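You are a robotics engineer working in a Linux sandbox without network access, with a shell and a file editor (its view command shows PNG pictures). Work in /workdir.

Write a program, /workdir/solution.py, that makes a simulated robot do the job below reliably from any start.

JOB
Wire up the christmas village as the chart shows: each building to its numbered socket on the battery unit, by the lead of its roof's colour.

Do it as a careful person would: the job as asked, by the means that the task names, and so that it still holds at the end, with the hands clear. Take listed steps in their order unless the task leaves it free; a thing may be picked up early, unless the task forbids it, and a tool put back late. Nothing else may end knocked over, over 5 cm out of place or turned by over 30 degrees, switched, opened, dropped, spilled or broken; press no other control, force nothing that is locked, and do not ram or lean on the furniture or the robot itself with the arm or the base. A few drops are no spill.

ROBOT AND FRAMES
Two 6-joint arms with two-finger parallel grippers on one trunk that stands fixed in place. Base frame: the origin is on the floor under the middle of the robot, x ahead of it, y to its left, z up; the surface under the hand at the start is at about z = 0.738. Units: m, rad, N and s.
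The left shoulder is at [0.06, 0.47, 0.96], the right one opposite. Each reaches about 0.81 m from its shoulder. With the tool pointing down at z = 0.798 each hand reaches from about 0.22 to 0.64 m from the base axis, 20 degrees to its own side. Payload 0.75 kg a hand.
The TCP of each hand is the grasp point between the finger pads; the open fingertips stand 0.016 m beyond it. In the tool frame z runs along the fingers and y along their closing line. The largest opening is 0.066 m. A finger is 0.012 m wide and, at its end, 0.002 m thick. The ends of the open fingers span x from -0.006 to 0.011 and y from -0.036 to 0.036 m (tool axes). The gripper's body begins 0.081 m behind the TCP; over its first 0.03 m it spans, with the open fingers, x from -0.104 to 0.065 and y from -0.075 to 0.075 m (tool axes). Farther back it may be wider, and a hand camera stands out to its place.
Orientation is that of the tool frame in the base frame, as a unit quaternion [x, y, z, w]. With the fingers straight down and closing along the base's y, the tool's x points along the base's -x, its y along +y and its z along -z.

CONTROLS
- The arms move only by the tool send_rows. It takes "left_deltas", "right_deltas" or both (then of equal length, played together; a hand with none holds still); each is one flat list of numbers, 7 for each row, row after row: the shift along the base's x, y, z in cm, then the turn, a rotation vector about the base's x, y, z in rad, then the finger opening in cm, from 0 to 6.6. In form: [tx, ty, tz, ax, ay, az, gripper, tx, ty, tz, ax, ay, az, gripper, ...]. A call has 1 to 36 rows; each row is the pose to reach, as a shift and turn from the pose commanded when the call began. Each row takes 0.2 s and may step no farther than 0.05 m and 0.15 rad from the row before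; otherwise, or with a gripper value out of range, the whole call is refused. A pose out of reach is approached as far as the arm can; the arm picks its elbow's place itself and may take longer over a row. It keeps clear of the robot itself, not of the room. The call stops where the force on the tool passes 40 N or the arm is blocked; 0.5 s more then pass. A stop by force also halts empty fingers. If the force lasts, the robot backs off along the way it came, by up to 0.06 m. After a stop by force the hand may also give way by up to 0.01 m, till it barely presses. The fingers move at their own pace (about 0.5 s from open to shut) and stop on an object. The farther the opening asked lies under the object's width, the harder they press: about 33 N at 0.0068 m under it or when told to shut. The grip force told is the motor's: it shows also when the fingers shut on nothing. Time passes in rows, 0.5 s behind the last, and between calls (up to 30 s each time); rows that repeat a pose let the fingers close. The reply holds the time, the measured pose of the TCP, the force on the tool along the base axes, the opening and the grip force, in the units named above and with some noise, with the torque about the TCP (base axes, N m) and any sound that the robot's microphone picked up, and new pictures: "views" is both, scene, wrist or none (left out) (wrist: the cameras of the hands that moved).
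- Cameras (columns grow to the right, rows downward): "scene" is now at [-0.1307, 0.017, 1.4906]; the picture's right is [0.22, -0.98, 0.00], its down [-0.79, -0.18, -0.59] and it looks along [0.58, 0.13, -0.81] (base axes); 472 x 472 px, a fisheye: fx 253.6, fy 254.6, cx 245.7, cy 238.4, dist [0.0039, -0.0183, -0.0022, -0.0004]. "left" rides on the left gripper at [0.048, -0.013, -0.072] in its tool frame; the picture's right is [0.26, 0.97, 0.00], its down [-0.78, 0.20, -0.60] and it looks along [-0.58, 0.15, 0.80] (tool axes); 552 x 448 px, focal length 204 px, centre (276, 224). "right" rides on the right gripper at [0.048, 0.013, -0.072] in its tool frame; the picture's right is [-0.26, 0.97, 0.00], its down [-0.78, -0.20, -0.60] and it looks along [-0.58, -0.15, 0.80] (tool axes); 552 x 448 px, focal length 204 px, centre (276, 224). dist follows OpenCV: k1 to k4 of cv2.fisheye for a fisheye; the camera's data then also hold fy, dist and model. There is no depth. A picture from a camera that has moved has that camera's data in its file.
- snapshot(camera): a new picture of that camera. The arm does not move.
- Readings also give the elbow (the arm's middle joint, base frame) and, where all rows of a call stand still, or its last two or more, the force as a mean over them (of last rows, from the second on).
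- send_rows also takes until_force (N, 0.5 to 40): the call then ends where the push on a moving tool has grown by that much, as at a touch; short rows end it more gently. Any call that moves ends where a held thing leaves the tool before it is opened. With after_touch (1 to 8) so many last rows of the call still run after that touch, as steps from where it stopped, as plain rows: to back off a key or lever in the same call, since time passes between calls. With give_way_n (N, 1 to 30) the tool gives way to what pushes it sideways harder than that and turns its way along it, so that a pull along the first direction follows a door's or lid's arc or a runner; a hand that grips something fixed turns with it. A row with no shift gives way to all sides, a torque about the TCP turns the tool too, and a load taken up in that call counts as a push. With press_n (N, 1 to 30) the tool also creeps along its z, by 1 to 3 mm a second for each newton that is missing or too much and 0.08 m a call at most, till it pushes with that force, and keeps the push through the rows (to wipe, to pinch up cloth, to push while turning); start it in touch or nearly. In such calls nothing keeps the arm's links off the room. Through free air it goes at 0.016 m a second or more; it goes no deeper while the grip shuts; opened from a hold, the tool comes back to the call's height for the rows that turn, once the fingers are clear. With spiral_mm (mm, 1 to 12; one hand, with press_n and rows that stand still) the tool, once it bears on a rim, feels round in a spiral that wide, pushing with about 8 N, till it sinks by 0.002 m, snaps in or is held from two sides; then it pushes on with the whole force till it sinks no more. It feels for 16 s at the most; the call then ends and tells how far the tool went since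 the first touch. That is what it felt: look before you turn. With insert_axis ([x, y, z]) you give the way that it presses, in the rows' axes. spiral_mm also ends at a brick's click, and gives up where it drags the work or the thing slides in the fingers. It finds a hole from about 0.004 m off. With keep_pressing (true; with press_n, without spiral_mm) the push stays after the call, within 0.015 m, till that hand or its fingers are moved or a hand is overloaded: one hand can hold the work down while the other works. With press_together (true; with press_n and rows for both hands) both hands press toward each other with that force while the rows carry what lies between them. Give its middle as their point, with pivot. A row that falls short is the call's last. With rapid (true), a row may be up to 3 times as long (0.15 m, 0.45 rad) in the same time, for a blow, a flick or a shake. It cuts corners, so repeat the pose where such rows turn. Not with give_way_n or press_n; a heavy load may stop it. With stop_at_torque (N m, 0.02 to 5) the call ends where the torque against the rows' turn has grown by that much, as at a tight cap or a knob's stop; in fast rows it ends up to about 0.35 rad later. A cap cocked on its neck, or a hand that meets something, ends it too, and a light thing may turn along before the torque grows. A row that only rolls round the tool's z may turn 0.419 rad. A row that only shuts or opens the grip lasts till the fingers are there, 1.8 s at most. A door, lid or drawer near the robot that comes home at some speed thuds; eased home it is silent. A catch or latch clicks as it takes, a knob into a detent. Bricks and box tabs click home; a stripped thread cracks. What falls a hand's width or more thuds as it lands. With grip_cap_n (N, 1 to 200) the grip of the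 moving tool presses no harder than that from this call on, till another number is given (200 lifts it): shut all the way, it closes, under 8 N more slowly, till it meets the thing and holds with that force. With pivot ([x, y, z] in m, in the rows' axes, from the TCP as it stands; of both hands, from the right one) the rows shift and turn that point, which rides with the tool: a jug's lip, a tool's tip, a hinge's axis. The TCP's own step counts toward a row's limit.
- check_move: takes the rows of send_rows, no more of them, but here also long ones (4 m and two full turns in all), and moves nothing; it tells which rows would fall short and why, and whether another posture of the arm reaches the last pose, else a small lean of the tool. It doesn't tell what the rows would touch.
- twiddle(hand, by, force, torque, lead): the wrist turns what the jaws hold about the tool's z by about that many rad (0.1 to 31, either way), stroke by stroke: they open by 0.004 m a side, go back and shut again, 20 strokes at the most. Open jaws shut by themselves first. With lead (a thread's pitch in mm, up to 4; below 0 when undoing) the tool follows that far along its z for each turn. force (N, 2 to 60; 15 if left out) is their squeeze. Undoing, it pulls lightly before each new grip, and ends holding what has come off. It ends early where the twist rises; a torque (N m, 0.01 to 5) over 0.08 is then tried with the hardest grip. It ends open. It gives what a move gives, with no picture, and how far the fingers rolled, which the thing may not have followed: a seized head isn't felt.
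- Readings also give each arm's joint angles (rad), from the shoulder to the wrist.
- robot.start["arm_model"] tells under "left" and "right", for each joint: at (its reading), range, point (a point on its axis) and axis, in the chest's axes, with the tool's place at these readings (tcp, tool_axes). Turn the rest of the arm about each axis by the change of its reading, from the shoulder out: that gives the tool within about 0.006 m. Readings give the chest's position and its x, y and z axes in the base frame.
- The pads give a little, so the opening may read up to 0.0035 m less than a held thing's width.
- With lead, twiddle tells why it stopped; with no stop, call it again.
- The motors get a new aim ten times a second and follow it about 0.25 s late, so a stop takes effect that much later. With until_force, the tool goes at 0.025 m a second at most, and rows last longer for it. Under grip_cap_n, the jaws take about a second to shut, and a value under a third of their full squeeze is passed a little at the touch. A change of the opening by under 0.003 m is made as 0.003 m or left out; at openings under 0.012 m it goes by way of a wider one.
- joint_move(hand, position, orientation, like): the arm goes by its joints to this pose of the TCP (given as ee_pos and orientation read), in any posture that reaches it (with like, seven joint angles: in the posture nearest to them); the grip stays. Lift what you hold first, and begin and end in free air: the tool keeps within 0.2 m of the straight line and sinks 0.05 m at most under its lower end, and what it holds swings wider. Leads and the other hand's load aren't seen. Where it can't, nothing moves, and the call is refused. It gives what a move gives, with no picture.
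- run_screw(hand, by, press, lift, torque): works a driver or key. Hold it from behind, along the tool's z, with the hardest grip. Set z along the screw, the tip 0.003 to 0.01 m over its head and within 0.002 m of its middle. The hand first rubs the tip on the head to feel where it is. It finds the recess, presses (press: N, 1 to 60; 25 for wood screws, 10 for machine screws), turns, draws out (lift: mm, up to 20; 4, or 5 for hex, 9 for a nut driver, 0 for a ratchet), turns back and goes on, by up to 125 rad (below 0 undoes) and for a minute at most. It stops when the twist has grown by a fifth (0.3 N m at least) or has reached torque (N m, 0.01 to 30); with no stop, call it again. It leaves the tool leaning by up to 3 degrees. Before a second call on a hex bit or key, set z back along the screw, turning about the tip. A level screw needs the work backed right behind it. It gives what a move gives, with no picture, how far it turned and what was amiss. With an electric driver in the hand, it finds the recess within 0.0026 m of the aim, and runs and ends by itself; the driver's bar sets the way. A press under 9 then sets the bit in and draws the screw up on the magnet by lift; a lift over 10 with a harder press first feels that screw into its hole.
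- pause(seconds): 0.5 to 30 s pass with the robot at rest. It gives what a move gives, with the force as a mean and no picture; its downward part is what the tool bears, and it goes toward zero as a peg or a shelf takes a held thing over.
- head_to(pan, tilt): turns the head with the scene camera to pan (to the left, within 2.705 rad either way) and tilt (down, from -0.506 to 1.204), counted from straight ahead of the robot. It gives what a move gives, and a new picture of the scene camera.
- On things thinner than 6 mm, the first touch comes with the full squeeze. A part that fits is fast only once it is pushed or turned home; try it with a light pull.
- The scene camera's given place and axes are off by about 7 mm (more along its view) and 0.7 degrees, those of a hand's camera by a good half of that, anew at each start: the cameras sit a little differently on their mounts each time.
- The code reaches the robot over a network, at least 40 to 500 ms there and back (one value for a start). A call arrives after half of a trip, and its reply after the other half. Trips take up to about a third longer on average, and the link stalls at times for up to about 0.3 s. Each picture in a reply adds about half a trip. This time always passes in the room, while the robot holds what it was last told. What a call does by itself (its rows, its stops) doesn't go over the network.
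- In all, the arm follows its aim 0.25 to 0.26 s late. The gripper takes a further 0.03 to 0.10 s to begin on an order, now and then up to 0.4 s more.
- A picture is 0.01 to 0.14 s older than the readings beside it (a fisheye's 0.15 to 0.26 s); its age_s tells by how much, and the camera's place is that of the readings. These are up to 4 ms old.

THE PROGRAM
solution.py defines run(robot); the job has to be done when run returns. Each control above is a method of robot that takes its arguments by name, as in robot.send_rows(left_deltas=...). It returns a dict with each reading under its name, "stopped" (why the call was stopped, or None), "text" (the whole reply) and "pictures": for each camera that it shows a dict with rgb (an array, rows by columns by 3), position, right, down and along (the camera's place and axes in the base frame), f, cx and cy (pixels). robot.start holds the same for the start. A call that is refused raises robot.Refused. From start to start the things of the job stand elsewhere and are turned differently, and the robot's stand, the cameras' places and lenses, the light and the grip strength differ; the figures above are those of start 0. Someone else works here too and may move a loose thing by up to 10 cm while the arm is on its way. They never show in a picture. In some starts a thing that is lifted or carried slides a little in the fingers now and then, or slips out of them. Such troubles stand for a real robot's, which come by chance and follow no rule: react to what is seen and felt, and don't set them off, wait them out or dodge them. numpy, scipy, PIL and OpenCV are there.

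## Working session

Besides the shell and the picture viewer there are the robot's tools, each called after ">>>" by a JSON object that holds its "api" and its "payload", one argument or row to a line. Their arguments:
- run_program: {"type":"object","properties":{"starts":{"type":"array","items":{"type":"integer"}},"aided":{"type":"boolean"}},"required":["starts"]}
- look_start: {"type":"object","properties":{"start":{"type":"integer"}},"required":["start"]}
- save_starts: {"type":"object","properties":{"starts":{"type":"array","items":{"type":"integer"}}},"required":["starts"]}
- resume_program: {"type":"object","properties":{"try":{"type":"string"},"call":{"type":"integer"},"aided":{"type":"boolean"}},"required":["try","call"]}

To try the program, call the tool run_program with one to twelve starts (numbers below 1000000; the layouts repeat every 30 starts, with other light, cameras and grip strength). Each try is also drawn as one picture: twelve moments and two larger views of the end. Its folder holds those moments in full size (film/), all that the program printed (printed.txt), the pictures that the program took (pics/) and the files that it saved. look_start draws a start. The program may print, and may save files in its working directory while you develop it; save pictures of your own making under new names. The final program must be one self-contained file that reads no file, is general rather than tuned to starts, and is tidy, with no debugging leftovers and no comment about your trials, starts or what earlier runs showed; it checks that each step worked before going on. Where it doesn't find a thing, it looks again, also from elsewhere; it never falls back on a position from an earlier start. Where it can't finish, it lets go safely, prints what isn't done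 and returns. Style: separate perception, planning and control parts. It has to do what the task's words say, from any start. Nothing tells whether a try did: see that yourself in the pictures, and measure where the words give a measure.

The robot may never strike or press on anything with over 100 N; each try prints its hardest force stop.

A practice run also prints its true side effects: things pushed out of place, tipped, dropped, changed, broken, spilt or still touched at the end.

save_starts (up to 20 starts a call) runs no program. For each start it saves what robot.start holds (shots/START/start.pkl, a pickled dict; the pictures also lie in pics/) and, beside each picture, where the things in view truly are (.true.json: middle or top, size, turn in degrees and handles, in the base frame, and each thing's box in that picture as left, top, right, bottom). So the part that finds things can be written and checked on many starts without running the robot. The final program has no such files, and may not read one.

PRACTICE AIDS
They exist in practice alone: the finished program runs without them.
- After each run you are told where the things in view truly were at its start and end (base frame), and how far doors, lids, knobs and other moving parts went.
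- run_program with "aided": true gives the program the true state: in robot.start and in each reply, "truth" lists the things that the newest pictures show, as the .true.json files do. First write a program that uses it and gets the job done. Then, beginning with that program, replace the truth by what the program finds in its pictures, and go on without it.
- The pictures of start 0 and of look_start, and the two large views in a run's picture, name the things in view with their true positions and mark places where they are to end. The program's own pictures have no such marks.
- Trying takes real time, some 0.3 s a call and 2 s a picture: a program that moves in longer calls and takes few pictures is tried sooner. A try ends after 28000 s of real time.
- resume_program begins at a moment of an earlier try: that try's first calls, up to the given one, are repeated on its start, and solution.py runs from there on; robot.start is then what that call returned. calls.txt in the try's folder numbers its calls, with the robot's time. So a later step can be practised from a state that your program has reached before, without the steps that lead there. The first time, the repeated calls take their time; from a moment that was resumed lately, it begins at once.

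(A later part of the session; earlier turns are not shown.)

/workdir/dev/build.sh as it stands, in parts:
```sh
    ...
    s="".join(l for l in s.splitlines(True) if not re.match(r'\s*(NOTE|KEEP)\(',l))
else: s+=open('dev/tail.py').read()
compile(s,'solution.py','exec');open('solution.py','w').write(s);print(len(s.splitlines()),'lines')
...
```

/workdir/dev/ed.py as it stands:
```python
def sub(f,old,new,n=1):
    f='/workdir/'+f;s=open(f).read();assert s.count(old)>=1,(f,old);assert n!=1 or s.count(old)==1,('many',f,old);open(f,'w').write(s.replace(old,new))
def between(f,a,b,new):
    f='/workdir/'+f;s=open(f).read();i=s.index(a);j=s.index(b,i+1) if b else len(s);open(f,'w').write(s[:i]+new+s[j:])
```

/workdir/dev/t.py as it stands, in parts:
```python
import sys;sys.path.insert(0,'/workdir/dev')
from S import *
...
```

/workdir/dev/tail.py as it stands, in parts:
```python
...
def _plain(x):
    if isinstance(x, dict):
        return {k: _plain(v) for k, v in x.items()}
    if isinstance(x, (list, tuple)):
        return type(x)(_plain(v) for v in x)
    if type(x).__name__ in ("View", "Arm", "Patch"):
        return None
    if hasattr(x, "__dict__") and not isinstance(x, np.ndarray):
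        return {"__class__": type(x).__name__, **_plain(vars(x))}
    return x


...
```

>>> {"api": "run_program", "payload": {
  "starts": [0,1,2,3],
  "aided": true
}}

```text
start 0: the program crashed; ended at 1741 s after 985 calls; force stops 5, the hardest at 55 N; side effects: none; picture: runs/017_start0/film.png
truly, at the start (base frame, m): red lead middle [0.354, 0.387, 0.74]; red plug middle [0.287, 0.242, 0.744], turned 162.0 degrees; red plug middle [0.323, 0.231, 0.744], turned 162.0 degrees; blue lead middle [0.303, 0.279, 0.741]; blue plug middle [0.289, 0.14, 0.744], turned 178.0 degrees; blue plug middle [0.328, 0.138, 0.744], turned 178.0 degrees; yellow lead middle [0.465, 0.38, 0.74]; yellow plug middle [0.438, 0.239, 0.744], turned 176.0 degrees; yellow plug middle [0.474, 0.236, 0.744], turned 176.0 degrees; green lead middle [0.317, -0.203, 0.74]; green plug middle [0.246, -0.078, 0.744], turned 23.0 degrees; green plug middle [0.281, -0.064, 0.744], turned 23.0 degrees; orange lead middle [0.329, -0.306, 0.741]; orange plug middle [0.339, -0.164, 0.744], turned -15.0 degrees; orange plug middle [0.38, -0.17, 0.744], turned -5.0 degrees; purple lead middle [0.443, -0.313, 0.74]
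truly, at the end (base frame, m): red lead middle [0.418, 0.379, 0.754]; red plug middle [0.258, 0.23, 0.744], turned 176.0 degrees; red plug middle [0.596, 0.401, 0.773], turned 127.0 degrees; blue lead middle [0.443, 0.283, 0.747]; blue plug middle [0.415, 0.152, 0.78], turned -90.0 degrees; blue plug middle [0.496, 0.317, 0.744], turned 125.0 degrees; yellow lead middle [0.45, 0.023, 0.757]; yellow plug middle [0.281, -0.02, 0.744], turned -48.0 degrees; green lead middle [0.458, -0.269, 0.743]; green plug middle [0.509, -0.118, 0.744], turned 120.0 degrees; green plug middle [0.422, -0.182, 0.744], turned 171.0 degrees; orange lead middle [0.34, -0.215, 0.741]; orange plug middle [0.46, -0.087, 0.745], turned 21.0 degrees; orange plug middle [0.389, -0.243, 0.744], turned -15.0 degrees; purple lead middle [0.454, -0.33, 0.742]; purple plug middle [0.462, -0.152, 0.744], turned 30.0 degrees
 commanded pose is now the measured one
purple lead at the battery unit: the plug or its socket is out of reach
yellow lead at the battery unit: the right arm can't go there: it found no way there; nothing moved
yellow lead at the battery unit: the right arm can't go there: it found no way there; nothing moved
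red lead at the building: the plug or its socket is out of reach
blue lead at the building: the left arm can't go there: it found no way there; nothing moved
blue lead at the building: the left arm can't go there: it found no way there; nothing moved
yellow lead at the building: the left arm can't go there: it found no way there; nothing moved
yellow lead at the building: the yellow plug is not where it was seen
orange lead at the building: the right arm can't go there: it found no way there; nothing moved
orange lead at the building: the right arm did not arrive: stopped in row 1 (right hand): the force on the tool passed its limit at 44 N (the readings are from after the stop); the commanded pose is now the measured one
green lead at the building: the plug or its socket is out of reach
green lead at the building: the right arm can't go there: it found no way there; nothing moved
red lead at the battery unit: the left arm did not arrive: stopped in row 1 (left hand): the force on the tool passed its limit at 55 N (the readings are from after the stop); the commanded pose is now the measured one
red lead at the battery unit: the left arm did not arrive: stopped in row 1 (left hand): the force on the tool passed its limit at 49 N (the readings are from after the stop); the commanded pose is now the measured one
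purple lead at the battery unit: the purple plug is not where it was seen
purple lead at the battery unit: the purple plug is not where it was seen
yellow lead at the battery unit: the right arm can't go there: it found no way there; nothing moved
yellow lead at the battery unit: the right arm can't go there: it found no way there; nothing moved
seated 5
Traceback (most recent call last):
  File "solution.py", line 1719, in run
    pickle.dump((_LOG, _KEPT), open("log.pkl", "wb"))
    ~~~~~~~~~~~^^^^^^^^^^^^^^^^^^^^^^^^^^^^^^^^^^^^^^
_pickle.PicklingError: Can't pickle <class '<run_path>.End'>: import of module '<run_path>' failed

start 1: the program crashed; ended at 1793 s after 1025 calls; force stops 4, the hardest at 54 N; side effects: none; picture: runs/017_start1/film.png
truly, at the start (base frame, m): red lead middle [0.264, 0.224, 0.743]; red plug middle [0.221, 0.071, 0.747], turned 171.0 degrees; red plug middle [0.258, 0.065, 0.747], turned 171.0 degrees; blue lead middle [0.407, 0.24, 0.743]; blue plug middle [0.353, 0.122, 0.747], turned 138.0 degrees; blue plug middle [0.382, 0.096, 0.747], turned 138.0 degrees; yellow lead middle [0.46, 0.223, 0.743]; yellow plug middle [0.426, 0.083, 0.747], turned 173.0 degrees; yellow plug middle [0.462, 0.078, 0.747], turned 173.0 degrees; green lead middle [0.29, -0.464, 0.743]; green plug middle [0.234, -0.332, 0.747], turned 16.0 degrees; green plug middle [0.27, -0.321, 0.747], turned 16.0 degrees; orange lead middle [0.351, -0.429, 0.743]; orange plug middle [0.322, -0.288, 0.747], turned 4.0 degrees; orange plug middle [0.359, -0.286, 0.747], turned 1.0 degrees; purple lead middle [0.384, -0.487, 0.744]
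truly, at the end (base frame, m): red lead middle [0.346, 0.101, 0.761]; red plug middle [0.462, 0.029, 0.751], turned 128.0 degrees; red plug middle [0.421, 0.134, 0.749], turned -170.0 degrees; blue lead middle [0.314, 0.173, 0.746]; blue plug middle [0.435, 0.138, 0.747], turned -153.0 degrees; blue plug middle [0.352, 0.156, 0.747], turned 103.0 degrees; yellow lead middle [0.438, 0.165, 0.747]; yellow plug middle [0.461, 0.051, 0.752], turned 91.0 degrees; yellow plug middle [0.476, 0.072, 0.747], turned -180.0 degrees; green lead middle [0.435, -0.117, 0.761]; green plug middle [0.362, -0.003, 0.783], turned 144.0 degrees; green plug middle [0.505, -0.21, 0.773], turned 171.0 degrees; orange lead middle [0.351, -0.406, 0.743]; orange plug middle [0.308, -0.262, 0.747], turned 13.0 degrees; orange plug middle [0.369, -0.271, 0.747], turned 32.0 degrees; purple lead middle [0.421, -0.53, 0.76]
unit: the left arm did not arrive: left hand out of reach, approached as far as the arm can
red lead at the battery unit: the socket is not to be seen
purple lead at the battery unit: the plug did not go home
purple lead at the battery unit: the socket is not to be seen
yellow lead at the battery unit: the plug or its socket is out of reach
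yellow lead at the battery unit: the plug or its socket is out of reach
green lead at the battery unit: the right arm can't go there: it found no way there; nothing moved
green lead at the battery unit: the right arm did not arrive: stopped in row 1 (right hand): it sank and bears again, or is held from two sides; the commanded pose is now the measured one
red lead at the building: the plug or its socket is out of reach
red lead at the building: the plug or its socket is out of reach
yellow lead at the building: the plug or its socket is out of reach
yellow lead at the building: the plug or its socket is out of reach
orange lead at the building: the right arm can't go there: it found no way there; nothing moved
orange lead at the building: the right arm can't go there: it found no way there; nothing moved
orange lead at the battery unit: the right arm can't go there: it found no way there; nothing moved
orange lead at the battery unit: the right arm can't go there: it found no way there; nothing moved
red lead at the battery unit: the red plug is not where it was seen
red lead at the battery unit: the plug or its socket is out of reach
purple lead at the battery unit: the right arm can't go there: it found no way there; nothing moved
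purple lead at the battery unit: the right arm can't go there: it found no way there; nothing moved
yellow lead at the battery unit: the yellow plug is not where it was seen
yellow lead at the battery unit: the fingers did not get the yellow plug alone
green lead at the battery unit: the plug or its socket is out of reach
green lead at the battery unit: the plug or its socket is out of reach
seated 4
Traceback (most recent call last):
  File "solution.py", line 1719, in run
    pickle.dump((_LOG, _KEPT), open("log.pkl", "wb"))
    ~~~~~~~~~~~^^^^^^^^^^^^^^^^^^^^^^^^^^^^^^^^^^^^^^
_pickle.PicklingError: Can't pickle <class '<run_path>.End'>: import of module '<run_path>' failed

start 2: the program crashed; ended at 1966 s after 1452 calls; force stops 0; side effects: village green lead a on the floor; picture: runs/017_start2/film.png
truly, at the start (base frame, m): red lead middle [0.239, 0.278, 0.714]; red plug middle [0.289, 0.131, 0.736], turned -151.0 degrees; red plug middle [0.323, 0.15, 0.736], turned -151.0 degrees; blue lead middle [0.423, 0.413, 0.732]; blue plug middle [0.393, 0.272, 0.736], turned 174.0 degrees; blue plug middle [0.431, 0.269, 0.736], turned 176.0 degrees; yellow lead middle [0.494, 0.394, 0.732]; yellow plug middle [0.484, 0.25, 0.736], turned -173.0 degrees; yellow plug middle [0.521, 0.252, 0.736], turned -172.0 degrees; green lead middle [0.327, -0.264, 0.732]; green plug middle [0.305, -0.122, 0.736], turned 2.0 degrees; green plug middle [0.342, -0.121, 0.736], turned 2.0 degrees; orange lead middle [0.47, -0.257, 0.732]; orange plug middle [0.443, -0.115, 0.736], turned 3.0 degrees; orange plug middle [0.481, -0.113, 0.736], turned 3.0 degrees; purple lead middle [0.556, -0.269, 0.732]
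truly, at the end (base frame, m): red lead middle [0.221, 0.293, 0.689]; blue lead middle [0.512, 0.256, 0.755]; yellow lead middle [0.555, 0.3, 0.752]; green lead middle [0.121, -0.333, 0.005]; orange lead middle [0.466, -0.163, 0.74]; orange plug middle [0.581, -0.145, 0.754], turned 3.0 degrees; purple lead middle [0.538, -0.381, 0.74]; purple plug middle [0.572, -0.266, 0.74], turned 47.0 degrees; purple plug middle [0.575, -0.252, 0.74], turned 42.0 degrees; model bakery middle [0.603, 0.444, 0.785], turned -85.0 degrees
: the plug or its socket is out of reach
red lead at the battery unit: the left arm can't go there: it found no way there; nothing moved
red lead at the battery unit: the left arm can't go there: it found no way there; nothing moved
purple lead at the battery unit: the plug or its socket is out of reach
purple lead at the battery unit: the purple plug is not where it was seen
yellow lead at the battery unit: the plug or its socket is out of reach
yellow lead at the battery unit: the plug or its socket is out of reach
green lead at the battery unit: no loose green plug was found
green lead at the battery unit: the green plug is not where it was seen
red lead at the building: the left arm can't go there: it found no way there; nothing moved
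red lead at the building: the left arm can't go there: it found no way there; nothing moved
blue lead at the building: the left arm can't go there: it found no way there; nothing moved
blue lead at the building: the socket is not to be seen
purple lead at the building: the plug or its socket is out of reach
purple lead at the building: the purple plug is not where it was seen
green lead at the building: no loose green plug was found
green lead at the building: no loose green plug was found
orange lead at the battery unit: the plug or its socket is out of reach
orange lead at the battery unit: the plug or its socket is out of reach
red lead at the battery unit: the left arm can't go there: it found no way there; nothing moved
red lead at the battery unit: the left arm can't go there: it found no way there; nothing moved
purple lead at the battery unit: the plug or its socket is out of reach
purple lead at the battery unit: the plug or its socket is out of reach
yellow lead at the battery unit: the plug or its socket is out of reach
yellow lead at the battery unit: the plug or its socket is out of reach
green lead at the battery unit: no loose green plug was found
green lead at the battery unit: no loose green plug was found
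seated 3
Traceback (most recent call last):
  File "solution.py", line 1719, in run
    pickle.dump((_LOG, _KEPT), open("log.pkl", "wb"))
    ~~~~~~~~~~~^^^^^^^^^^^^^^^^^^^^^^^^^^^^^^^^^^^^^^
_pickle.PicklingError: Can't pickle <class '<run_path>.End'>: import of module '<run_path>' failed

start 3: the program crashed; ended at 1518 s after 931 calls; force stops 13, the hardest at 59 N; side effects: none; picture: runs/017_start3/film.png
truly, at the start (base frame, m): red lead middle [0.368, 0.243, 0.749]; red plug middle [0.279, 0.113, 0.752], turned 150.0 degrees; red plug middle [0.31, 0.094, 0.752], turned 150.0 degrees; blue lead middle [0.406, 0.35, 0.748]; blue plug middle [0.392, 0.206, 0.752], turned -174.0 degrees; blue plug middle [0.439, 0.21, 0.752], turned 175.0 degrees; yellow lead middle [0.509, 0.306, 0.748]; yellow plug middle [0.486, 0.163, 0.752], turned 178.0 degrees; yellow plug middle [0.523, 0.162, 0.752], turned 178.0 degrees; green lead middle [0.286, -0.34, 0.748]; green plug middle [0.312, -0.198, 0.752], turned -18.0 degrees; green plug middle [0.347, -0.21, 0.752], turned -18.0 degrees; orange lead middle [0.38, -0.219, 0.748]; orange plug middle [0.293, -0.103, 0.752], turned 23.0 degrees; orange plug middle [0.328, -0.089, 0.752], turned 23.0 degrees; purple lead middle [0.5, -0.336, 0.748]
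truly, at the end (base frame, m): red lead middle [0.474, 0.167, 0.759]; red plug middle [0.387, -0.066, 0.788], turned 127.0 degrees; red plug middle [0.619, 0.32, 0.77], turned -150.0 degrees; blue lead middle [0.432, 0.175, 0.75]; blue plug middle [0.389, 0.044, 0.752], turned 91.0 degrees; yellow lead middle [0.295, 0.282, 0.752]; yellow plug middle [0.396, 0.312, 0.752], turned 88.0 degrees; yellow plug middle [0.346, 0.408, 0.752], turned -98.0 degrees; green lead middle [0.417, -0.188, 0.765]; green plug middle [0.277, -0.206, 0.752], turned 77.0 degrees; green plug middle [0.309, -0.165, 0.755], turned -144.0 degrees; orange lead middle [0.352, -0.257, 0.76]; orange plug middle [0.268, -0.161, 0.752], turned 172.0 degrees; orange plug middle [0.283, -0.267, 0.752], turned 137.0 degrees; purple lead middle [0.402, -0.378, 0.776]; model mill middle [0.493, -0.421, 0.81], turned 23.0 degrees
d not arrive: stopped in row 1 (right hand): the force on the tool passed its limit at 51 N (the readings are from after the stop); the commanded pose is now the measured one
green lead at the battery unit: the right arm did not arrive: stopped in row 1 (right hand): the force on the tool passed its limit at 48 N (the readings are from after the stop); the commanded pose is now the measured one
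purple lead at the building: the purple plug is not where it was seen
purple lead at the building: the fingers did not get the purple plug alone
orange lead at the building: the plug or its socket is out of reach
orange lead at the building: the plug or its socket is out of reach
green lead at the building: the right arm did not arrive: stopped in row 1 (right hand): the force on the tool passed its limit at 49 N (the readings are from after the stop); the commanded pose is now the measured one
green lead at the building: the right arm can't go there: it found no way there; nothing moved
orange lead at the battery unit: the plug or its socket is out of reach
orange lead at the battery unit: the right arm did not arrive: stopped (right hand): the force on the tool passed its limit at 56 N (the readings are from after the stop); the commanded pose is now the measured one
purple lead at the battery unit: the fingers did not get the purple plug alone
purple lead at the battery unit: the fingers did not get the purple plug alone
yellow lead at the battery unit: the left arm did not arrive: stopped in row 1 (left hand): the force on the tool passed its limit at 43 N (the readings are from after the stop); the commanded pose is now the measured one
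yellow lead at the battery unit: the plug or its socket is out of reach
green lead at the battery unit: the right arm did not arrive: stopped in row 1 (right hand): it sank and bears again, or is held from two sides; the commanded pose is now the measured one
green lead at the battery unit: the green plug is not where it was seen
seated 5
Traceback (most recent call last):
  File "solution.py", line 1719, in run
    pickle.dump((_LOG, _KEPT), open("log.pkl", "wb"))
    ~~~~~~~~~~~^^^^^^^^^^^^^^^^^^^^^^^^^^^^^^^^^^^^^^
_pickle.PicklingError: Can't pickle <class '<run_path>.End'>: import of module '<run_path>' failed
```

```bash
cd /workdir; python3 - <<'E'
import sys;sys.path.insert(0,'/workdir/dev')
from ed import *
sub('dev/tail.py','''    if isinstance(x, (list, tuple)):''','''    if isinstance(x, set):
        return [_plain(v) for v in x]
    if isinstance(x, (list, tuple)):''')
E
grep -v " go " runs/017_start0/notes.txt | sed -n 1,75p | cut -c1-190
```

```text
[42 None] fit 11 [0.1538 0.2455 0.2852]
[93 None] fit 25 [0.2413 0.4172 0.589 ]
[102 None] fit 28 [0.2316 0.4297 0.5644]
[105 None] survey 0.7353421164840069 [0.4277 0.0581 0.7713] {'purple': array([ 0.5419, -0.3194,  0.7533]), 'blue': array([0.5758, 0.2633, 0.7533]), 'green': array([ 0.5451, -0.0434,  0.7533]
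[108 None]  plugs at [0.2977 0.2081] [('blue', 1.0), ('red', 1.0), ('red', 1.0)]
[108 None] PICK left Plug(colour='red', middle=array([0.2956, 0.2447, 0.7413]), axis=array([-0.3219, -0.9468,  0.    ]), score=0.0) [48.  0.] 1.478128545223967
[113 None]   refound [ 0.2 -2.3  0. ] 0.9 1.0
[114 182.8]   glide [ 1.1  0.2 -0.2] [ 110.  125.   -0.  196. -104. -119.] [ 0. -1.  1.  5. -6. -0.]
[115 None]   refound [0.2 0.  0. ] 0.5 0.83
[116 185.6]   glide [1.7 0.3 6.4] [ -1.  87. -23.  49. -11. -89.] [-10. -16.   2.  -7.  19.  10.]
[117 186.7] SETBACK red lead at the building the left arm did not arrive: stopped in row 1 (left hand): the force on the tool passed its limit at 55 N (the readings are from after the stop);
[119 190.7]   glide [-1.1  2.4 -0.4] [-115. -212.   15. -242.  125.  208.] [-9.  0.  3. -4.  7.  4.]
[124 None]  plugs at [0.3311 0.2331] [('red', 1.0), ('red', 1.0)]
[124 None] PICK left Plug(colour='red', middle=array([0.2924, 0.2433, 0.7413]), axis=array([-0.3016, -0.9534,  0.    ]), score=0.0) [48.  0.] 1.4741964202487108
[128 None]   refound [ 0.1 -0.7  0. ] 1.6 1.0
[129 207.2]   glide [ 0.7 -0.4  1.3] [ 102.  139.  -20.  158.  -77. -128.] [-1. -2. -2. -2.  4.  5.]
[130 None]   refound [0.1 0.4 0. ] 0.5 0.91
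[131 210.0]   glide [ 0.8 -0.2  6.7] [  -1.   85.  -10.   76.  -28. -101.] [-11. -14.   2.  -3.  24. -12.]
[132 211.2] SETBACK red lead at the building the left arm did not arrive: stopped in row 1 (left hand): the force on the tool passed its limit at 48 N (the readings are from after the stop);
[134 215.3]   glide [-2.6  0.3 -1.7] [-117. -214.   15. -246.  123.  212.] [ 1.  3.  6. -1. -2. -2.]
[139 None]  plugs at [0.2965 0.1398] [('blue', 1.0), ('blue', 1.0), ('red', 1.0), ('red', 1.0)]
[139 None] PICK left Plug(colour='blue', middle=array([0.2969, 0.1405, 0.7413]), axis=array([ 0.0386, -0.9993,  0.    ]), score=0.0) [48.  0.] 1.4644456786811062
[143 None]   refound [-0.2 -0.8  0. ] 0.4 1.0
[144 232.4]   glide [ 0.7  0.3 -0.1] [  89.  161.  -83.  210.  -24. -150.] [ -1.  -0.  -3. -14.  -3.  10.]
[145 None]   refound [0.2 0.1 0. ] 0.1 0.93
[146 235.2]   glide [ 1.5 -2.6  6.4] [   1.   83.  -14.  107.   26. -124.] [ -3. -13.   3.   2.  15.  -6.]
[147 236.9]   shut 0.0099 32.6 [-2.3 -5.2  1.5]
[148 239.4]   glide [ 0.1  0.  -0.8] [ -86. -234.   99. -301.  -32.  275.] [ 3. -0. -2. -9. -8. 12.]
[149 None]   held [-4.1  1.4 15.8] 47.7 0.52
[149 None] INSERT blue lead at the building [0.5758 0.2633 0.7533] 8 1.078445626991126
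[151 244.3]   glide [-1.9  0.5  0.3] [   0. -135.  -24. -254.    3.  300.] [ 1. -5.  5. -1.  2.  2.]
[151 244.3] LAY left Plug(colour='blue', middle=array([0.3877, 0.2381, 0.7413]), axis=array([ 0.5  , -0.866,  0.   ]), score=1.0)
[154 250.3]   glide [ 1.4 -0.2  2.1] [  73.  178.  -97.  214.   16. -166.] [-2. -5.  0. -5.  2.  4.]
[155 252.6]   glide [ 1.4 -1.3  1. ] [  3.  73. -11.  86.  33. -96.] [ 3. -0. -3.  8.  3. -6.]
[157 256.7]   glide [-2.2  0.7  0. ] [ -80. -276.  122. -326.  -56.  289.] [ 1. -5.  5. -6. -3.  3.]
[162 None]  plugs at [0.3358 0.1385] [('blue', 1.0), ('blue', 1.0), ('red', 1.0), ('red', 1.0), ('yellow', 1.0), ('yellow', 1.0), ('orange', 0.23)]
[162 None] PICK left Plug(colour='blue', middle=array([0.3878, 0.2411, 0.7413]), axis=array([ 0.515 , -0.8572, -0.    ]), score=0.0) [48.  0.] 1.495831225816627
[166 None]   refound [ 0.3 -1.1  0. ] 1.5 1.0
[167 275.6]   glide [1.2 0.5 1.4] [  88.  176.  -91.  271.    9. -188.] [-4. -3.  2.  3.  3. -8.]
[168 None]   refound [-0.2 -0.1  0. ] 0.2 1.0
[169 278.5]   glide [ 2.5 -0.3  5.8] [  5.  92. -17.  94.  46. -99.] [ -9. -10.   4.  -4.  19.  -4.]
[170 280.1]   shut 0.0104 32.8 [ 0.7 -4.4  0.5]
[171 282.6]   glide [-1.3  0.7 -3.3] [ -70. -261.  117. -294. -100.  267.] [  0.   9.   3.  11.   3. -17.]
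[172 None]   held [-2.5  1.3 14.9] 48.1 0.57
[172 None] INSERT blue lead at the building [0.5758 0.2633 0.7533] 8 0.8312871744250052
[173 286.3]   glide [1.8 1.8 0.4] [   0. -158.   -5. -312.  -60.  347.] [ -3.  -3.  -4. -11.  -7.  14.]
[173 286.3] LAY left Plug(colour='blue', middle=array([0.3877, 0.2681, 0.7413]), axis=array([ 0.5  , -0.866,  0.   ]), score=1.0)
[176 291.9]   glide [-1.1  1.2  1.6] [  83.  178.  -90.  220.    6. -166.] [-6. -7.  7. -2.  9. -6.]
[177 294.0]   glide [ 0.8 -1.4  1.9] [  7.  76. -21.  79.  22. -84.] [-0. -2. -0. -5. 10. -1.]
[179 298.3]   glide [-0.3  0.1 -1.1] [ -95. -280.  112. -346.  -43.  304.] [-0.  3. -1. -6. -1.  2.]
[184 None]  plugs at [0.4452 0.2399] [('blue', 1.0), ('red', 0.6), ('red', 0.82), ('yellow', 1.0), ('yellow', 1.0)]
[184 None] PICK left Plug(colour='yellow', middle=array([0.4823, 0.2362, 0.7413]), axis=array([-0.0767, -0.9971, -0.    ]), score=0.0) [48.  0.] 1.7276298515010169
[188 None]   refound [0.2 0.1 0. ] 1.0 0.97
[189 315.0]   glide [-0.9 -1.3 -0.1] [ 67. 105. -41.  61. -66. -44.] [ 3. -0.  1.  2. -0.  1.]
[190 None]   refound [ 0.5 -0.2  0. ] 0.8 0.93
[191 317.9]   glide [1.3 0.7 5.1] [ -2.  55.  -9.  37. -32. -48.] [-4. -6. -5. -4. 17.  3.]
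[192 319.7]   shut 0.01 32.4 [ 1.2  0.  -0. ]
[193 322.1]   glide [-1.8 -0.1 -1.3] [ -63. -146.   42. -104.   86.   87.] [ 0.  2.  3. -1.  2. -1.]
[194 None]   held [ 0.9  1.  18. ] 61.9 0.4
[194 None] INSERT yellow lead at the building [0.5401 0.1282 0.7533] -58 1.0966227112321507
[200 None]   held [ 0.2  1.3 17.4] 52.9 0.52
[200 None]   hole [-1.  1.  0.] [539.1 129.1 753.3]
[201 333.3]   glide [-0.5  0.8  0.7] [  77.   70. -214. -367.  209.  428.] [ 0. -3.  4. -1.  2. -2.]
[202 None]   held [ 0.1  1.3 17.5] 49.6 0.54
[202 None]   hole [-0.   0.1  0. ] [538.9 129.4 753.5]
[203 335.6]   glide [-1.5  0.  -0.8] [  9.  74. -40. -40.  28.  31.] [  2.  -2.   4. -11.   4.  10.]
[204 None]   held [-0.5  1.1 19.1] 46.3 0.45
[204 None]   hole [-0.8  1.1  0. ] [540.1 128.1 752. ]
[205 337.8]   glide [-0.   1.8 -0.4] [   6.   17.  -38. -168.   25.  168.] [ -1.  -2.  -0. -23.   1.  17.]
[205 337.8]   off [-0.1  2.   3.5]
[206 339.3]   glide [-1.7 -0.8 -1.1] [ -0.   0.   0.  22.  -7. -20.] [  3.   0.  -2. -23.   2.  18.]
[206 339.3]   off [-1.9 -0.6  3.9]
[207 340.7]   glide [ 1.9  0.2 -0.4] [  0.  -0.   0.  14.   7. -14.] [-1.  4. -5. -9.  6.  9.]
[207 340.7]   off [2.  0.4 4. ]
[208 342.2]   glide [-0.3  1.  -0.6] [  0.   0.   0. -18.  -6.  18.] [ -1.   1.   1. -15.   3.  12.]
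```

```bash
cd /workdir && ls -la . src dev && wc -l src/*.py && cat src/00_header.py src/10_geometry.py src/20_model.py
```

```text
.:
total 112
drwxr-xr-x  8 agent agent  4096 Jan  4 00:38 .
drwxr-xr-x 22 root  root   4096 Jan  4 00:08 ..
drwxr-xr-x  4 agent agent  4096 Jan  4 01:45 dev
drwxr-xr-x  2 agent agent  4096 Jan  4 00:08 pics
drwxr-xr-x 40 agent agent  4096 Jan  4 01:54 runs
drwxr-xr-x 32 agent agent  4096 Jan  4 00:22 shots
-rw-r--r--  1 agent agent 79765 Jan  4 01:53 solution.py
drwxr-xr-x  2 agent agent  4096 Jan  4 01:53 src
drwxr-xr-x  3 agent agent  4096 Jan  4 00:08 start0

dev:
total 258320
drwxr-xr-x 4 agent agent      4096 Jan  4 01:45 .
drwxr-xr-x 8 agent agent      4096 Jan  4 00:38 ..
-rw-r--r-- 1 agent agent      2943 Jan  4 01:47 S.py
-rw-r--r-- 1 agent agent     30437 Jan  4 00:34 T.png
drwxr-xr-x 2 agent agent      4096 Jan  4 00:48 __pycache__
-rw-r--r-- 1 agent agent      4769 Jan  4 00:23 base.py
-rwxr-xr-x 1 agent agent       398 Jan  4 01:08 build.sh
-rw-r--r-- 1 agent agent      2500 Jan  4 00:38 cal4.pkl
-rw-r--r-- 1 agent agent    864971 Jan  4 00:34 calib.pkl
-rw-r--r-- 1 agent agent      5580 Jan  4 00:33 calib.py
-rw-r--r-- 1 agent agent      3141 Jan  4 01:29 calstudy.py
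-rw-r--r-- 1 agent agent       744 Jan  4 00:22 cam.py
-rw-r--r-- 1 agent agent 263467190 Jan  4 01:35 db.pkl
-rw-r--r-- 1 agent agent      1323 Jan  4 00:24 e1.py
-rw-r--r-- 1 agent agent      3003 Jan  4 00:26 e2.py
-rw-r--r-- 1 agent agent       319 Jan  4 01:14 ed.py
-rw-r--r-- 1 agent agent      4052 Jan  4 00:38 fit.py
-rw-r--r-- 1 agent agent      5654 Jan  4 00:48 lab.py
-rw-r--r-- 1 agent agent     27557 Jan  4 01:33 lay.pkl
-rw-r--r-- 1 agent agent      1037 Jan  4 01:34 mkdb.py
-rw-r--r-- 1 agent agent      1850 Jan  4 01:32 mklay.py
-rw-r--r-- 1 agent agent       445 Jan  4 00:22 mont.py
-rw-r--r-- 1 agent agent       713 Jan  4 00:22 mont2.py
-rwxr-xr-x 1 agent agent       801 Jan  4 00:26 mv.py
-rw-r--r-- 1 agent agent      2109 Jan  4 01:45 plugtest.py
-rw-r--r-- 1 agent agent       864 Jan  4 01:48 t.py
-rw-r--r-- 1 agent agent      1157 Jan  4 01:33 t2.py
-rw-r--r-- 1 agent agent      2143 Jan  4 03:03 tail.py
drwxr-xr-x 2 agent agent      4096 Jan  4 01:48 v

src:
total 112
drwxr-xr-x 2 agent agent 4096 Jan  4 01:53 .
drwxr-xr-x 8 agent agent 4096 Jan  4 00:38 ..
-rw-r--r-- 1 agent agent  704 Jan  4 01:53 00_header.py
-rw-r--r-- 1 agent agent 5851 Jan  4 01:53 10_geometry.py
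-rw-r--r-- 1 agent agent 6550 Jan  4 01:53 20_model.py
-rw-r--r-- 1 agent agent 8213 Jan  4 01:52 30_cameras.py
-rw-r--r-- 1 agent agent 3920 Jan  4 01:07 32_unit.py
-rw-r--r-- 1 agent agent 4611 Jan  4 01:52 33_buildings.py
-rw-r--r-- 1 agent agent 8798 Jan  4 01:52 34_plugs.py
-rw-r--r-- 1 agent agent 1002 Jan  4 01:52 35_sockets.py
-rw-r--r-- 1 agent agent 6272 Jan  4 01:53 40_planning.py
-rw-r--r-- 1 agent agent 7793 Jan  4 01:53 42_grasps.py
-rw-r--r-- 1 agent agent 6408 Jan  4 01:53 50_control.py
-rw-r--r-- 1 agent agent 6925 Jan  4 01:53 55_handling.py
-rw-r--r-- 1 agent agent 7736 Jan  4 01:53 58_survey.py
-rw-r--r-- 1 agent agent 2878 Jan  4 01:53 60_job.py
   17 src/00_header.py
  157 src/10_geometry.py
  148 src/20_model.py
  196 src/30_cameras.py
   74 src/32_unit.py
   84 src/33_buildings.py
  156 src/34_plugs.py
   19 src/35_sockets.py
  112 src/40_planning.py
  155 src/42_grasps.py
  133 src/50_control.py
  150 src/55_handling.py
  153 src/58_survey.py
   69 src/60_job.py
 1623 total
"""Wire up the christmas village as its chart shows.

The head camera finds the battery unit. Each arm then calibrates its joints and its camera on
the unit's markings, and the hand cameras read the chart and find the buildings and the plugs.
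Every lead goes into its building first and into its numbered socket afterwards.

Parts: geometry, models, perception, planning, control, the job. Units: m, rad, N.
"""
from collections import Counter
from dataclasses import dataclass, field, replace
from functools import cached_property, lru_cache
from itertools import combinations, product

import cv2
import numpy as np
from scipy.optimize import least_squares
from scipy.spatial.transform import Rotation
# ----------------------------------------------------------------------------
# Geometry and kinematics
# ----------------------------------------------------------------------------

UP = np.array([0.0, 0.0, 1.0])
SIDE = {"left": 1.0, "right": -1.0}
JOINTS = [0, 1, 3, 4, 5, 6]                 # the moving ones of the seven readings
UPPER_ARM = np.array([0.05955, 0.0, 0.3])
FOREARM = 0.3
WRIST_TO_TCP = 0.1997
WRIST_REACH = 0.604
TOOL_IN_WRIST = np.array([[0.0, 0, 1], [0, 1, 0], [-1, 0, 0]])


def unit(v):
    v = np.asarray(v, float)
    return v / np.linalg.norm(v, axis=-1, keepdims=True)


def turn(rotvec):
    return cv2.Rodrigues(np.asarray(rotvec, float))[0]


def rotvec_of(matrix):
    return Rotation.from_matrix(matrix).as_rotvec()


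def heading(yaw):
    return np.array([np.cos(yaw), np.sin(yaw), 0.0])


def yaw_of(v):
    return float(np.arctan2(v[1], v[0]))


def wrap(angle):
    return (angle + np.pi) % (2 * np.pi) - np.pi


def angle_between(a, b):
    return float(np.arccos(np.clip(unit(a) @ unit(b), -1, 1)))


def frame_from(z, x):
    """The rotation with this z axis whose x axis is nearest to the given one."""
    z = unit(z)
    x = unit(x - z * (x @ z))
    return np.column_stack([x, np.cross(z, x), z])


class Pose:
    """A rigid frame: origin p, axes in the columns of R."""

    def __init__(self, p, R=None):
        self.p = np.array(p, float)
        self.R = np.eye(3) if R is None else np.array(R, float)

    @staticmethod
    def level(p, yaw):
        return Pose(p, turn(UP * yaw))

    def __mul__(self, other):
        return Pose(self.p + self.R @ other.p, self.R @ other.R)

    def inverse(self):
        return Pose(-self.R.T @ self.p, self.R.T)

    def to_world(self, points):
        return np.asarray(points, float) @ self.R.T + self.p

    def to_local(self, points):
        return (np.asarray(points, float) - self.p) @ self.R

    def shifted(self, by):
        return Pose(self.p + by, self.R)

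    def toward(self, other, share):
        """The pose that lies this share of the way to the other one."""
        return Pose(self.p + share * (other.p - self.p),
                    turn(share * rotvec_of(other.R @ self.R.T)) @ self.R)

    @property
    def yaw(self):
        return yaw_of(self.R[:, 0])


class Kinematics:
    """Waist, shoulder, elbow and a spherical wrist."""

    def __init__(self, hand, model, chest):
        self.sign = -SIDE[hand]
        self.shoulder = np.array(model["point"][1]) + np.round(chest, 3)
        self.limits = np.array(model["range"])[JOINTS]

    def chain(self, q):
        """The tool's pose, and each joint's axis and place."""
        s = self.sign
        waist = turn([0, 0, s * q[0]])
        upper = waist @ turn([0, q[1], 0])
        fore = upper @ turn([0, q[2] - np.pi / 2, 0])
        rolled = fore @ turn([s * q[3], 0, 0])
        bent = rolled @ turn([0, q[4], 0])
        elbow = self.shoulder + upper @ UPPER_ARM
        wrist = elbow + fore[:, 0] * FOREARM
        tool = Pose(wrist + bent[:, 0] * WRIST_TO_TCP, bent @ turn([s * q[5], 0, 0]) @ TOOL_IN_WRIST)
        axes = [s * UP, waist[:, 1], waist[:, 1], s * fore[:, 0], rolled[:, 1], s * bent[:, 0]]
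        places = [self.shoulder, self.shoulder, elbow, wrist, wrist, wrist]
        return tool, np.array(axes), np.array(places)

    def forward(self, q):
        return self.chain(q)[0]

    def jacobian(self, q, point):
        """How a point that rides with the tool moves with each joint (3 x 6)."""
        _, axes, places = self.chain(q)
        return np.cross(axes, point - places).T

    def _reach(self, point, tip):
        """Waist, shoulder and elbow that bring a tip (in the forearm's frame) nearest to a point."""
        v = point - self.shoulder
        out = np.sqrt(max(v[0]**2 + v[1]**2 - tip[1]**2, 1e-6))
        upper, fore = np.linalg.norm(UPPER_ARM), np.hypot(tip[0], tip[2])
        span = np.clip(np.hypot(out, v[2]), abs(upper - fore) + 0.01, upper + fore - 0.001)
        rise = np.arctan2(v[2], out) + np.arccos((upper**2 + span**2 - fore**2) / (2 * upper * span))
        fold = np.arccos((span**2 - upper**2 - fore**2) / (2 * upper * fore))
        slant = np.arctan2(UPPER_ARM[2], UPPER_ARM[0])
        return [self.sign * (yaw_of(v) - np.arctan2(tip[1], out)), slant - rise,
                fold + np.arctan2(tip[2], tip[0]) - slant + np.pi / 2]

    def placed(self, point, wrist):
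        """The posture with these wrist angles that brings the TCP nearest to a point."""
        hand = turn([self.sign * wrist[0], 0, 0]) @ turn([0, wrist[1], 0])[:, 0]
        return np.r_[self._reach(point, hand * WRIST_TO_TCP + [FOREARM, 0, 0]), wrist]

    def stretch(self, pose):
        """How far the wrist is from the shoulder."""
        return np.linalg.norm(pose.p - pose.R[:, 2] * WRIST_TO_TCP - self.shoulder)

    def postures(self, pose):
        """The two elbow-up postures that reach a pose (none if out of reach), limits aside."""
        s = self.sign
        if not 0.15 < self.stretch(pose) < WRIST_REACH:
            return []
        arm = self._reach(pose.p - pose.R[:, 2] * WRIST_TO_TCP, [FOREARM, 0, 0])
        fore = turn(UP * s * arm[0]) @ turn([0, arm[1] + arm[2] - np.pi / 2, 0])
        m = fore.T @ pose.R @ TOOL_IN_WRIST.T
        bend = np.arccos(np.clip(m[0, 0], -1, 1))
        return [np.array([*arm, s * np.arctan2(k * m[1, 0], -k * m[2, 0]), k * bend,
                          s * np.arctan2(k * m[0, 1], k * m[0, 2])]) for k in (1, -1)]

    def nearest(self, pose, like):
        """The posture for a pose that continues from the given one."""
        found = [like + wrap(q - like) for q in self.postures(pose)]
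        return min(found, key=lambda q: np.abs(q - like).sum(), default=None)

    def margin(self, q):
        return float(np.minimum(q - self.limits[:, 0], self.limits[:, 1] - q).min())
# ----------------------------------------------------------------------------
# Models of the hand and of the things
# ----------------------------------------------------------------------------

TABLE_GUESS = 0.74                          # only to begin the search for the true height
SOCKETS = 6
SOCKET_PITCH = 0.04
RING_RADIUS, HOLE_RADIUS = 0.0092, 0.0035
DIGIT_OFFSET = -0.029                       # from a socket toward the unit's front
UNIT_HEIGHT, BASE_HEIGHT, HOUSE_HEIGHT, CHART_HEIGHT = 0.036, 0.018, 0.16, 0.3
CHART_SLOPE = np.radians(55)
PLUG_RADIUS, BODY_HALF, PLUG_HALF = 0.006, 0.013, 0.023     # pin and cord sleeve end at PLUG_HALF
COLOURS = {"red": (0.95, 0.29, 0.28), "orange": (1.1, 0.65, 0.35), "yellow": (1.15, 1.08, 0.48),
           "green": (0.4, 0.74, 0.42), "blue": (0.38, 0.57, 0.94), "purple": (0.62, 0.4, 0.78)}   # shares of white
WIDE_OPEN = 0.066

# Cross-sections in the tool frame: z, x from, x to, y from, y to (fingers: y from the pad).
FINGER = np.array([[0.0155, -0.0015, 0.0085, 0, 0.002], [-0.042, -0.0135, 0.022, 0, 0.023],
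                   [-0.055, -0.016, 0.030, 0, 0.027], [-0.081, -0.010, 0.024, 0, 0.027]])
HAND_PARTS = [[[-0.081, -0.030, 0.035, -0.075, 0.075], [-0.115, -0.030, 0.035, -0.075, 0.075]],
              [[-0.095, -0.103, -0.030, -0.022, 0.022], [-0.135, -0.118, -0.030, -0.022, 0.022]],
              [[-0.070, 0.040, 0.056, -0.028, 0.028], [-0.082, 0.035, 0.067, -0.028, 0.028],
               [-0.100, 0.035, 0.060, -0.028, 0.028]],
              [[-0.115, -0.050, 0.035, -0.035, 0.035], [-0.235, -0.055, 0.035, -0.035, 0.035]]]


def finger_sections(opening, side):
    return np.c_[FINGER[:, :3], side * (FINGER[:, 3:] + opening / 2)]


def outline_points(sections, step):
    """Points all over the skin of a body that is given by rectangular cross-sections."""
    def spread(a, b):
        return np.linspace(a, b, 2 + int(np.max(np.abs(b - a)) / step))

    sections, points = np.array(sections), []
    for near, far in zip(sections, sections[1:]):
        for z, x0, x1, y0, y1 in spread(near, far):
            points += [(x, y, z) for x in spread(x0, x1) for y in spread(y0, y1)
                       if x in (x0, x1) or y in (y0, y1) or z == sections[0, 0]]
    return np.array(points)


@lru_cache(maxsize=None)
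def hand_points(opening):
    fingers = [outline_points(finger_sections(opening, side), 0.008) for side in (1, -1)]
    return np.vstack(fingers + [outline_points(part, 0.018) for part in HAND_PARTS])


@dataclass
class Block:
    """An upright obstacle: its extent along x and y of a level frame, and its top's height."""
    frame: Pose
    x: tuple
    y: tuple
    top: float

    def beside(self, points):
        local = self.frame.to_local(points)[..., :2]
        return np.maximum([self.x[0], self.y[0]] - local, local - [self.x[1], self.y[1]])

    def covers(self, points, margin=0.0):
        return self.beside(points).max(-1) < margin

    def distance(self, points):
        gaps = np.concatenate([self.beside(points), points[..., 2:] - self.top], -1)
        return np.linalg.norm(np.maximum(gaps, 0), axis=-1) + np.minimum(gaps.max(-1), 0)


def socket_places():
    """The sockets in the battery unit's frame (x to its back, y to its left), number 1 first."""
    return np.outer((SOCKETS - 1) / 2 - np.arange(SOCKETS), [0, SOCKET_PITCH, 0])


def mark_places():
    """The rings and then the digits, in the battery unit's frame."""
    return np.vstack([socket_places(), socket_places() + [DIGIT_OFFSET, 0, 0]])


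@dataclass(eq=False)
class Plug:
    colour: str
    middle: np.ndarray
    axis: np.ndarray                                # toward the pin
    score: float = 0.0

    def carried(self, frame):
        """The plug in the outer frame, where it is given in this one."""
        return Plug(self.colour, frame.to_world(self.middle), frame.R @ self.axis, self.score)

    @property
    def tip(self):
        return self.middle + PLUG_HALF * self.axis

    def block(self):
        return Block(Pose.level(self.middle, yaw_of(self.axis)), (-0.02, 0.02), (-0.004, 0.004), self.middle[2] + 0.004)


@dataclass(frozen=True)
class End:
    """One of the twelve connections to make."""
    colour: str
    at_unit: bool

    def __str__(self):
        return f"{self.colour} lead at the {'battery unit' if self.at_unit else 'building'}"


@dataclass
class Village:
    """What is known of the things on the table."""
    table: float = TABLE_GUESS
    unit: Pose = None                               # on top, in the middle of the row of sockets
    buildings: dict = field(default_factory=dict)   # by colour: at the socket, x toward the house
    chart: list = None                              # the colour for each of the unit's sockets
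    loose: list = field(default_factory=list)       # plugs, as they were last seen lying
    seated: set = field(default_factory=set)        # ends

    def socket(self, end):
        if end.at_unit:
            return self.unit * Pose(socket_places()[self.chart.index(end.colour)])
        return self.buildings[end.colour]

    def flats(self):
        """What a plug can lie on."""
        return [Block(self.unit, (-1, 1), (-1, 1), self.table),
                Block(self.unit, (-0.044, 0.036), (-0.125, 0.125), self.table + UNIT_HEIGHT),
                *(Block(frame, (-0.022, 0.102), (-0.05, 0.05), self.table + BASE_HEIGHT)
                  for frame in self.buildings.values())]

    def uprights(self):
        """The houses, the seated plugs and the chart."""
        row = Pose([np.median([frame.p[0] for frame in self.buildings.values()]), 0, 0])
        sockets = [self.socket(end) for end in self.seated]
        width = (-PLUG_RADIUS, PLUG_RADIUS)
        return [*(Block(frame, (0.03, 0.102), (-0.046, 0.046), self.table + HOUSE_HEIGHT)
                  for frame in self.buildings.values()),
                *(Block(socket, width, width, socket.p[2] + BODY_HALF + PLUG_HALF) for socket in sockets),
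                Block(row, (0.15, 1), (-1, 1), self.table + CHART_HEIGHT)]

    def blocks(self):
        """All obstacles; until the buildings are found, generous steps over where they may be."""
        if self.buildings:
            return self.flats() + self.uprights()
        ahead = Pose([self.unit.p[0] if self.unit else 0.4, 0, 0])
        return [Block(ahead, (-1, 1), (-1, 1), self.table + 0.07),
                Block(ahead, (0.06, 1), (-1, 1), self.table + HOUSE_HEIGHT + 0.01),
                Block(ahead, (0.22, 1), (-1, 1), self.table + CHART_HEIGHT)]
```

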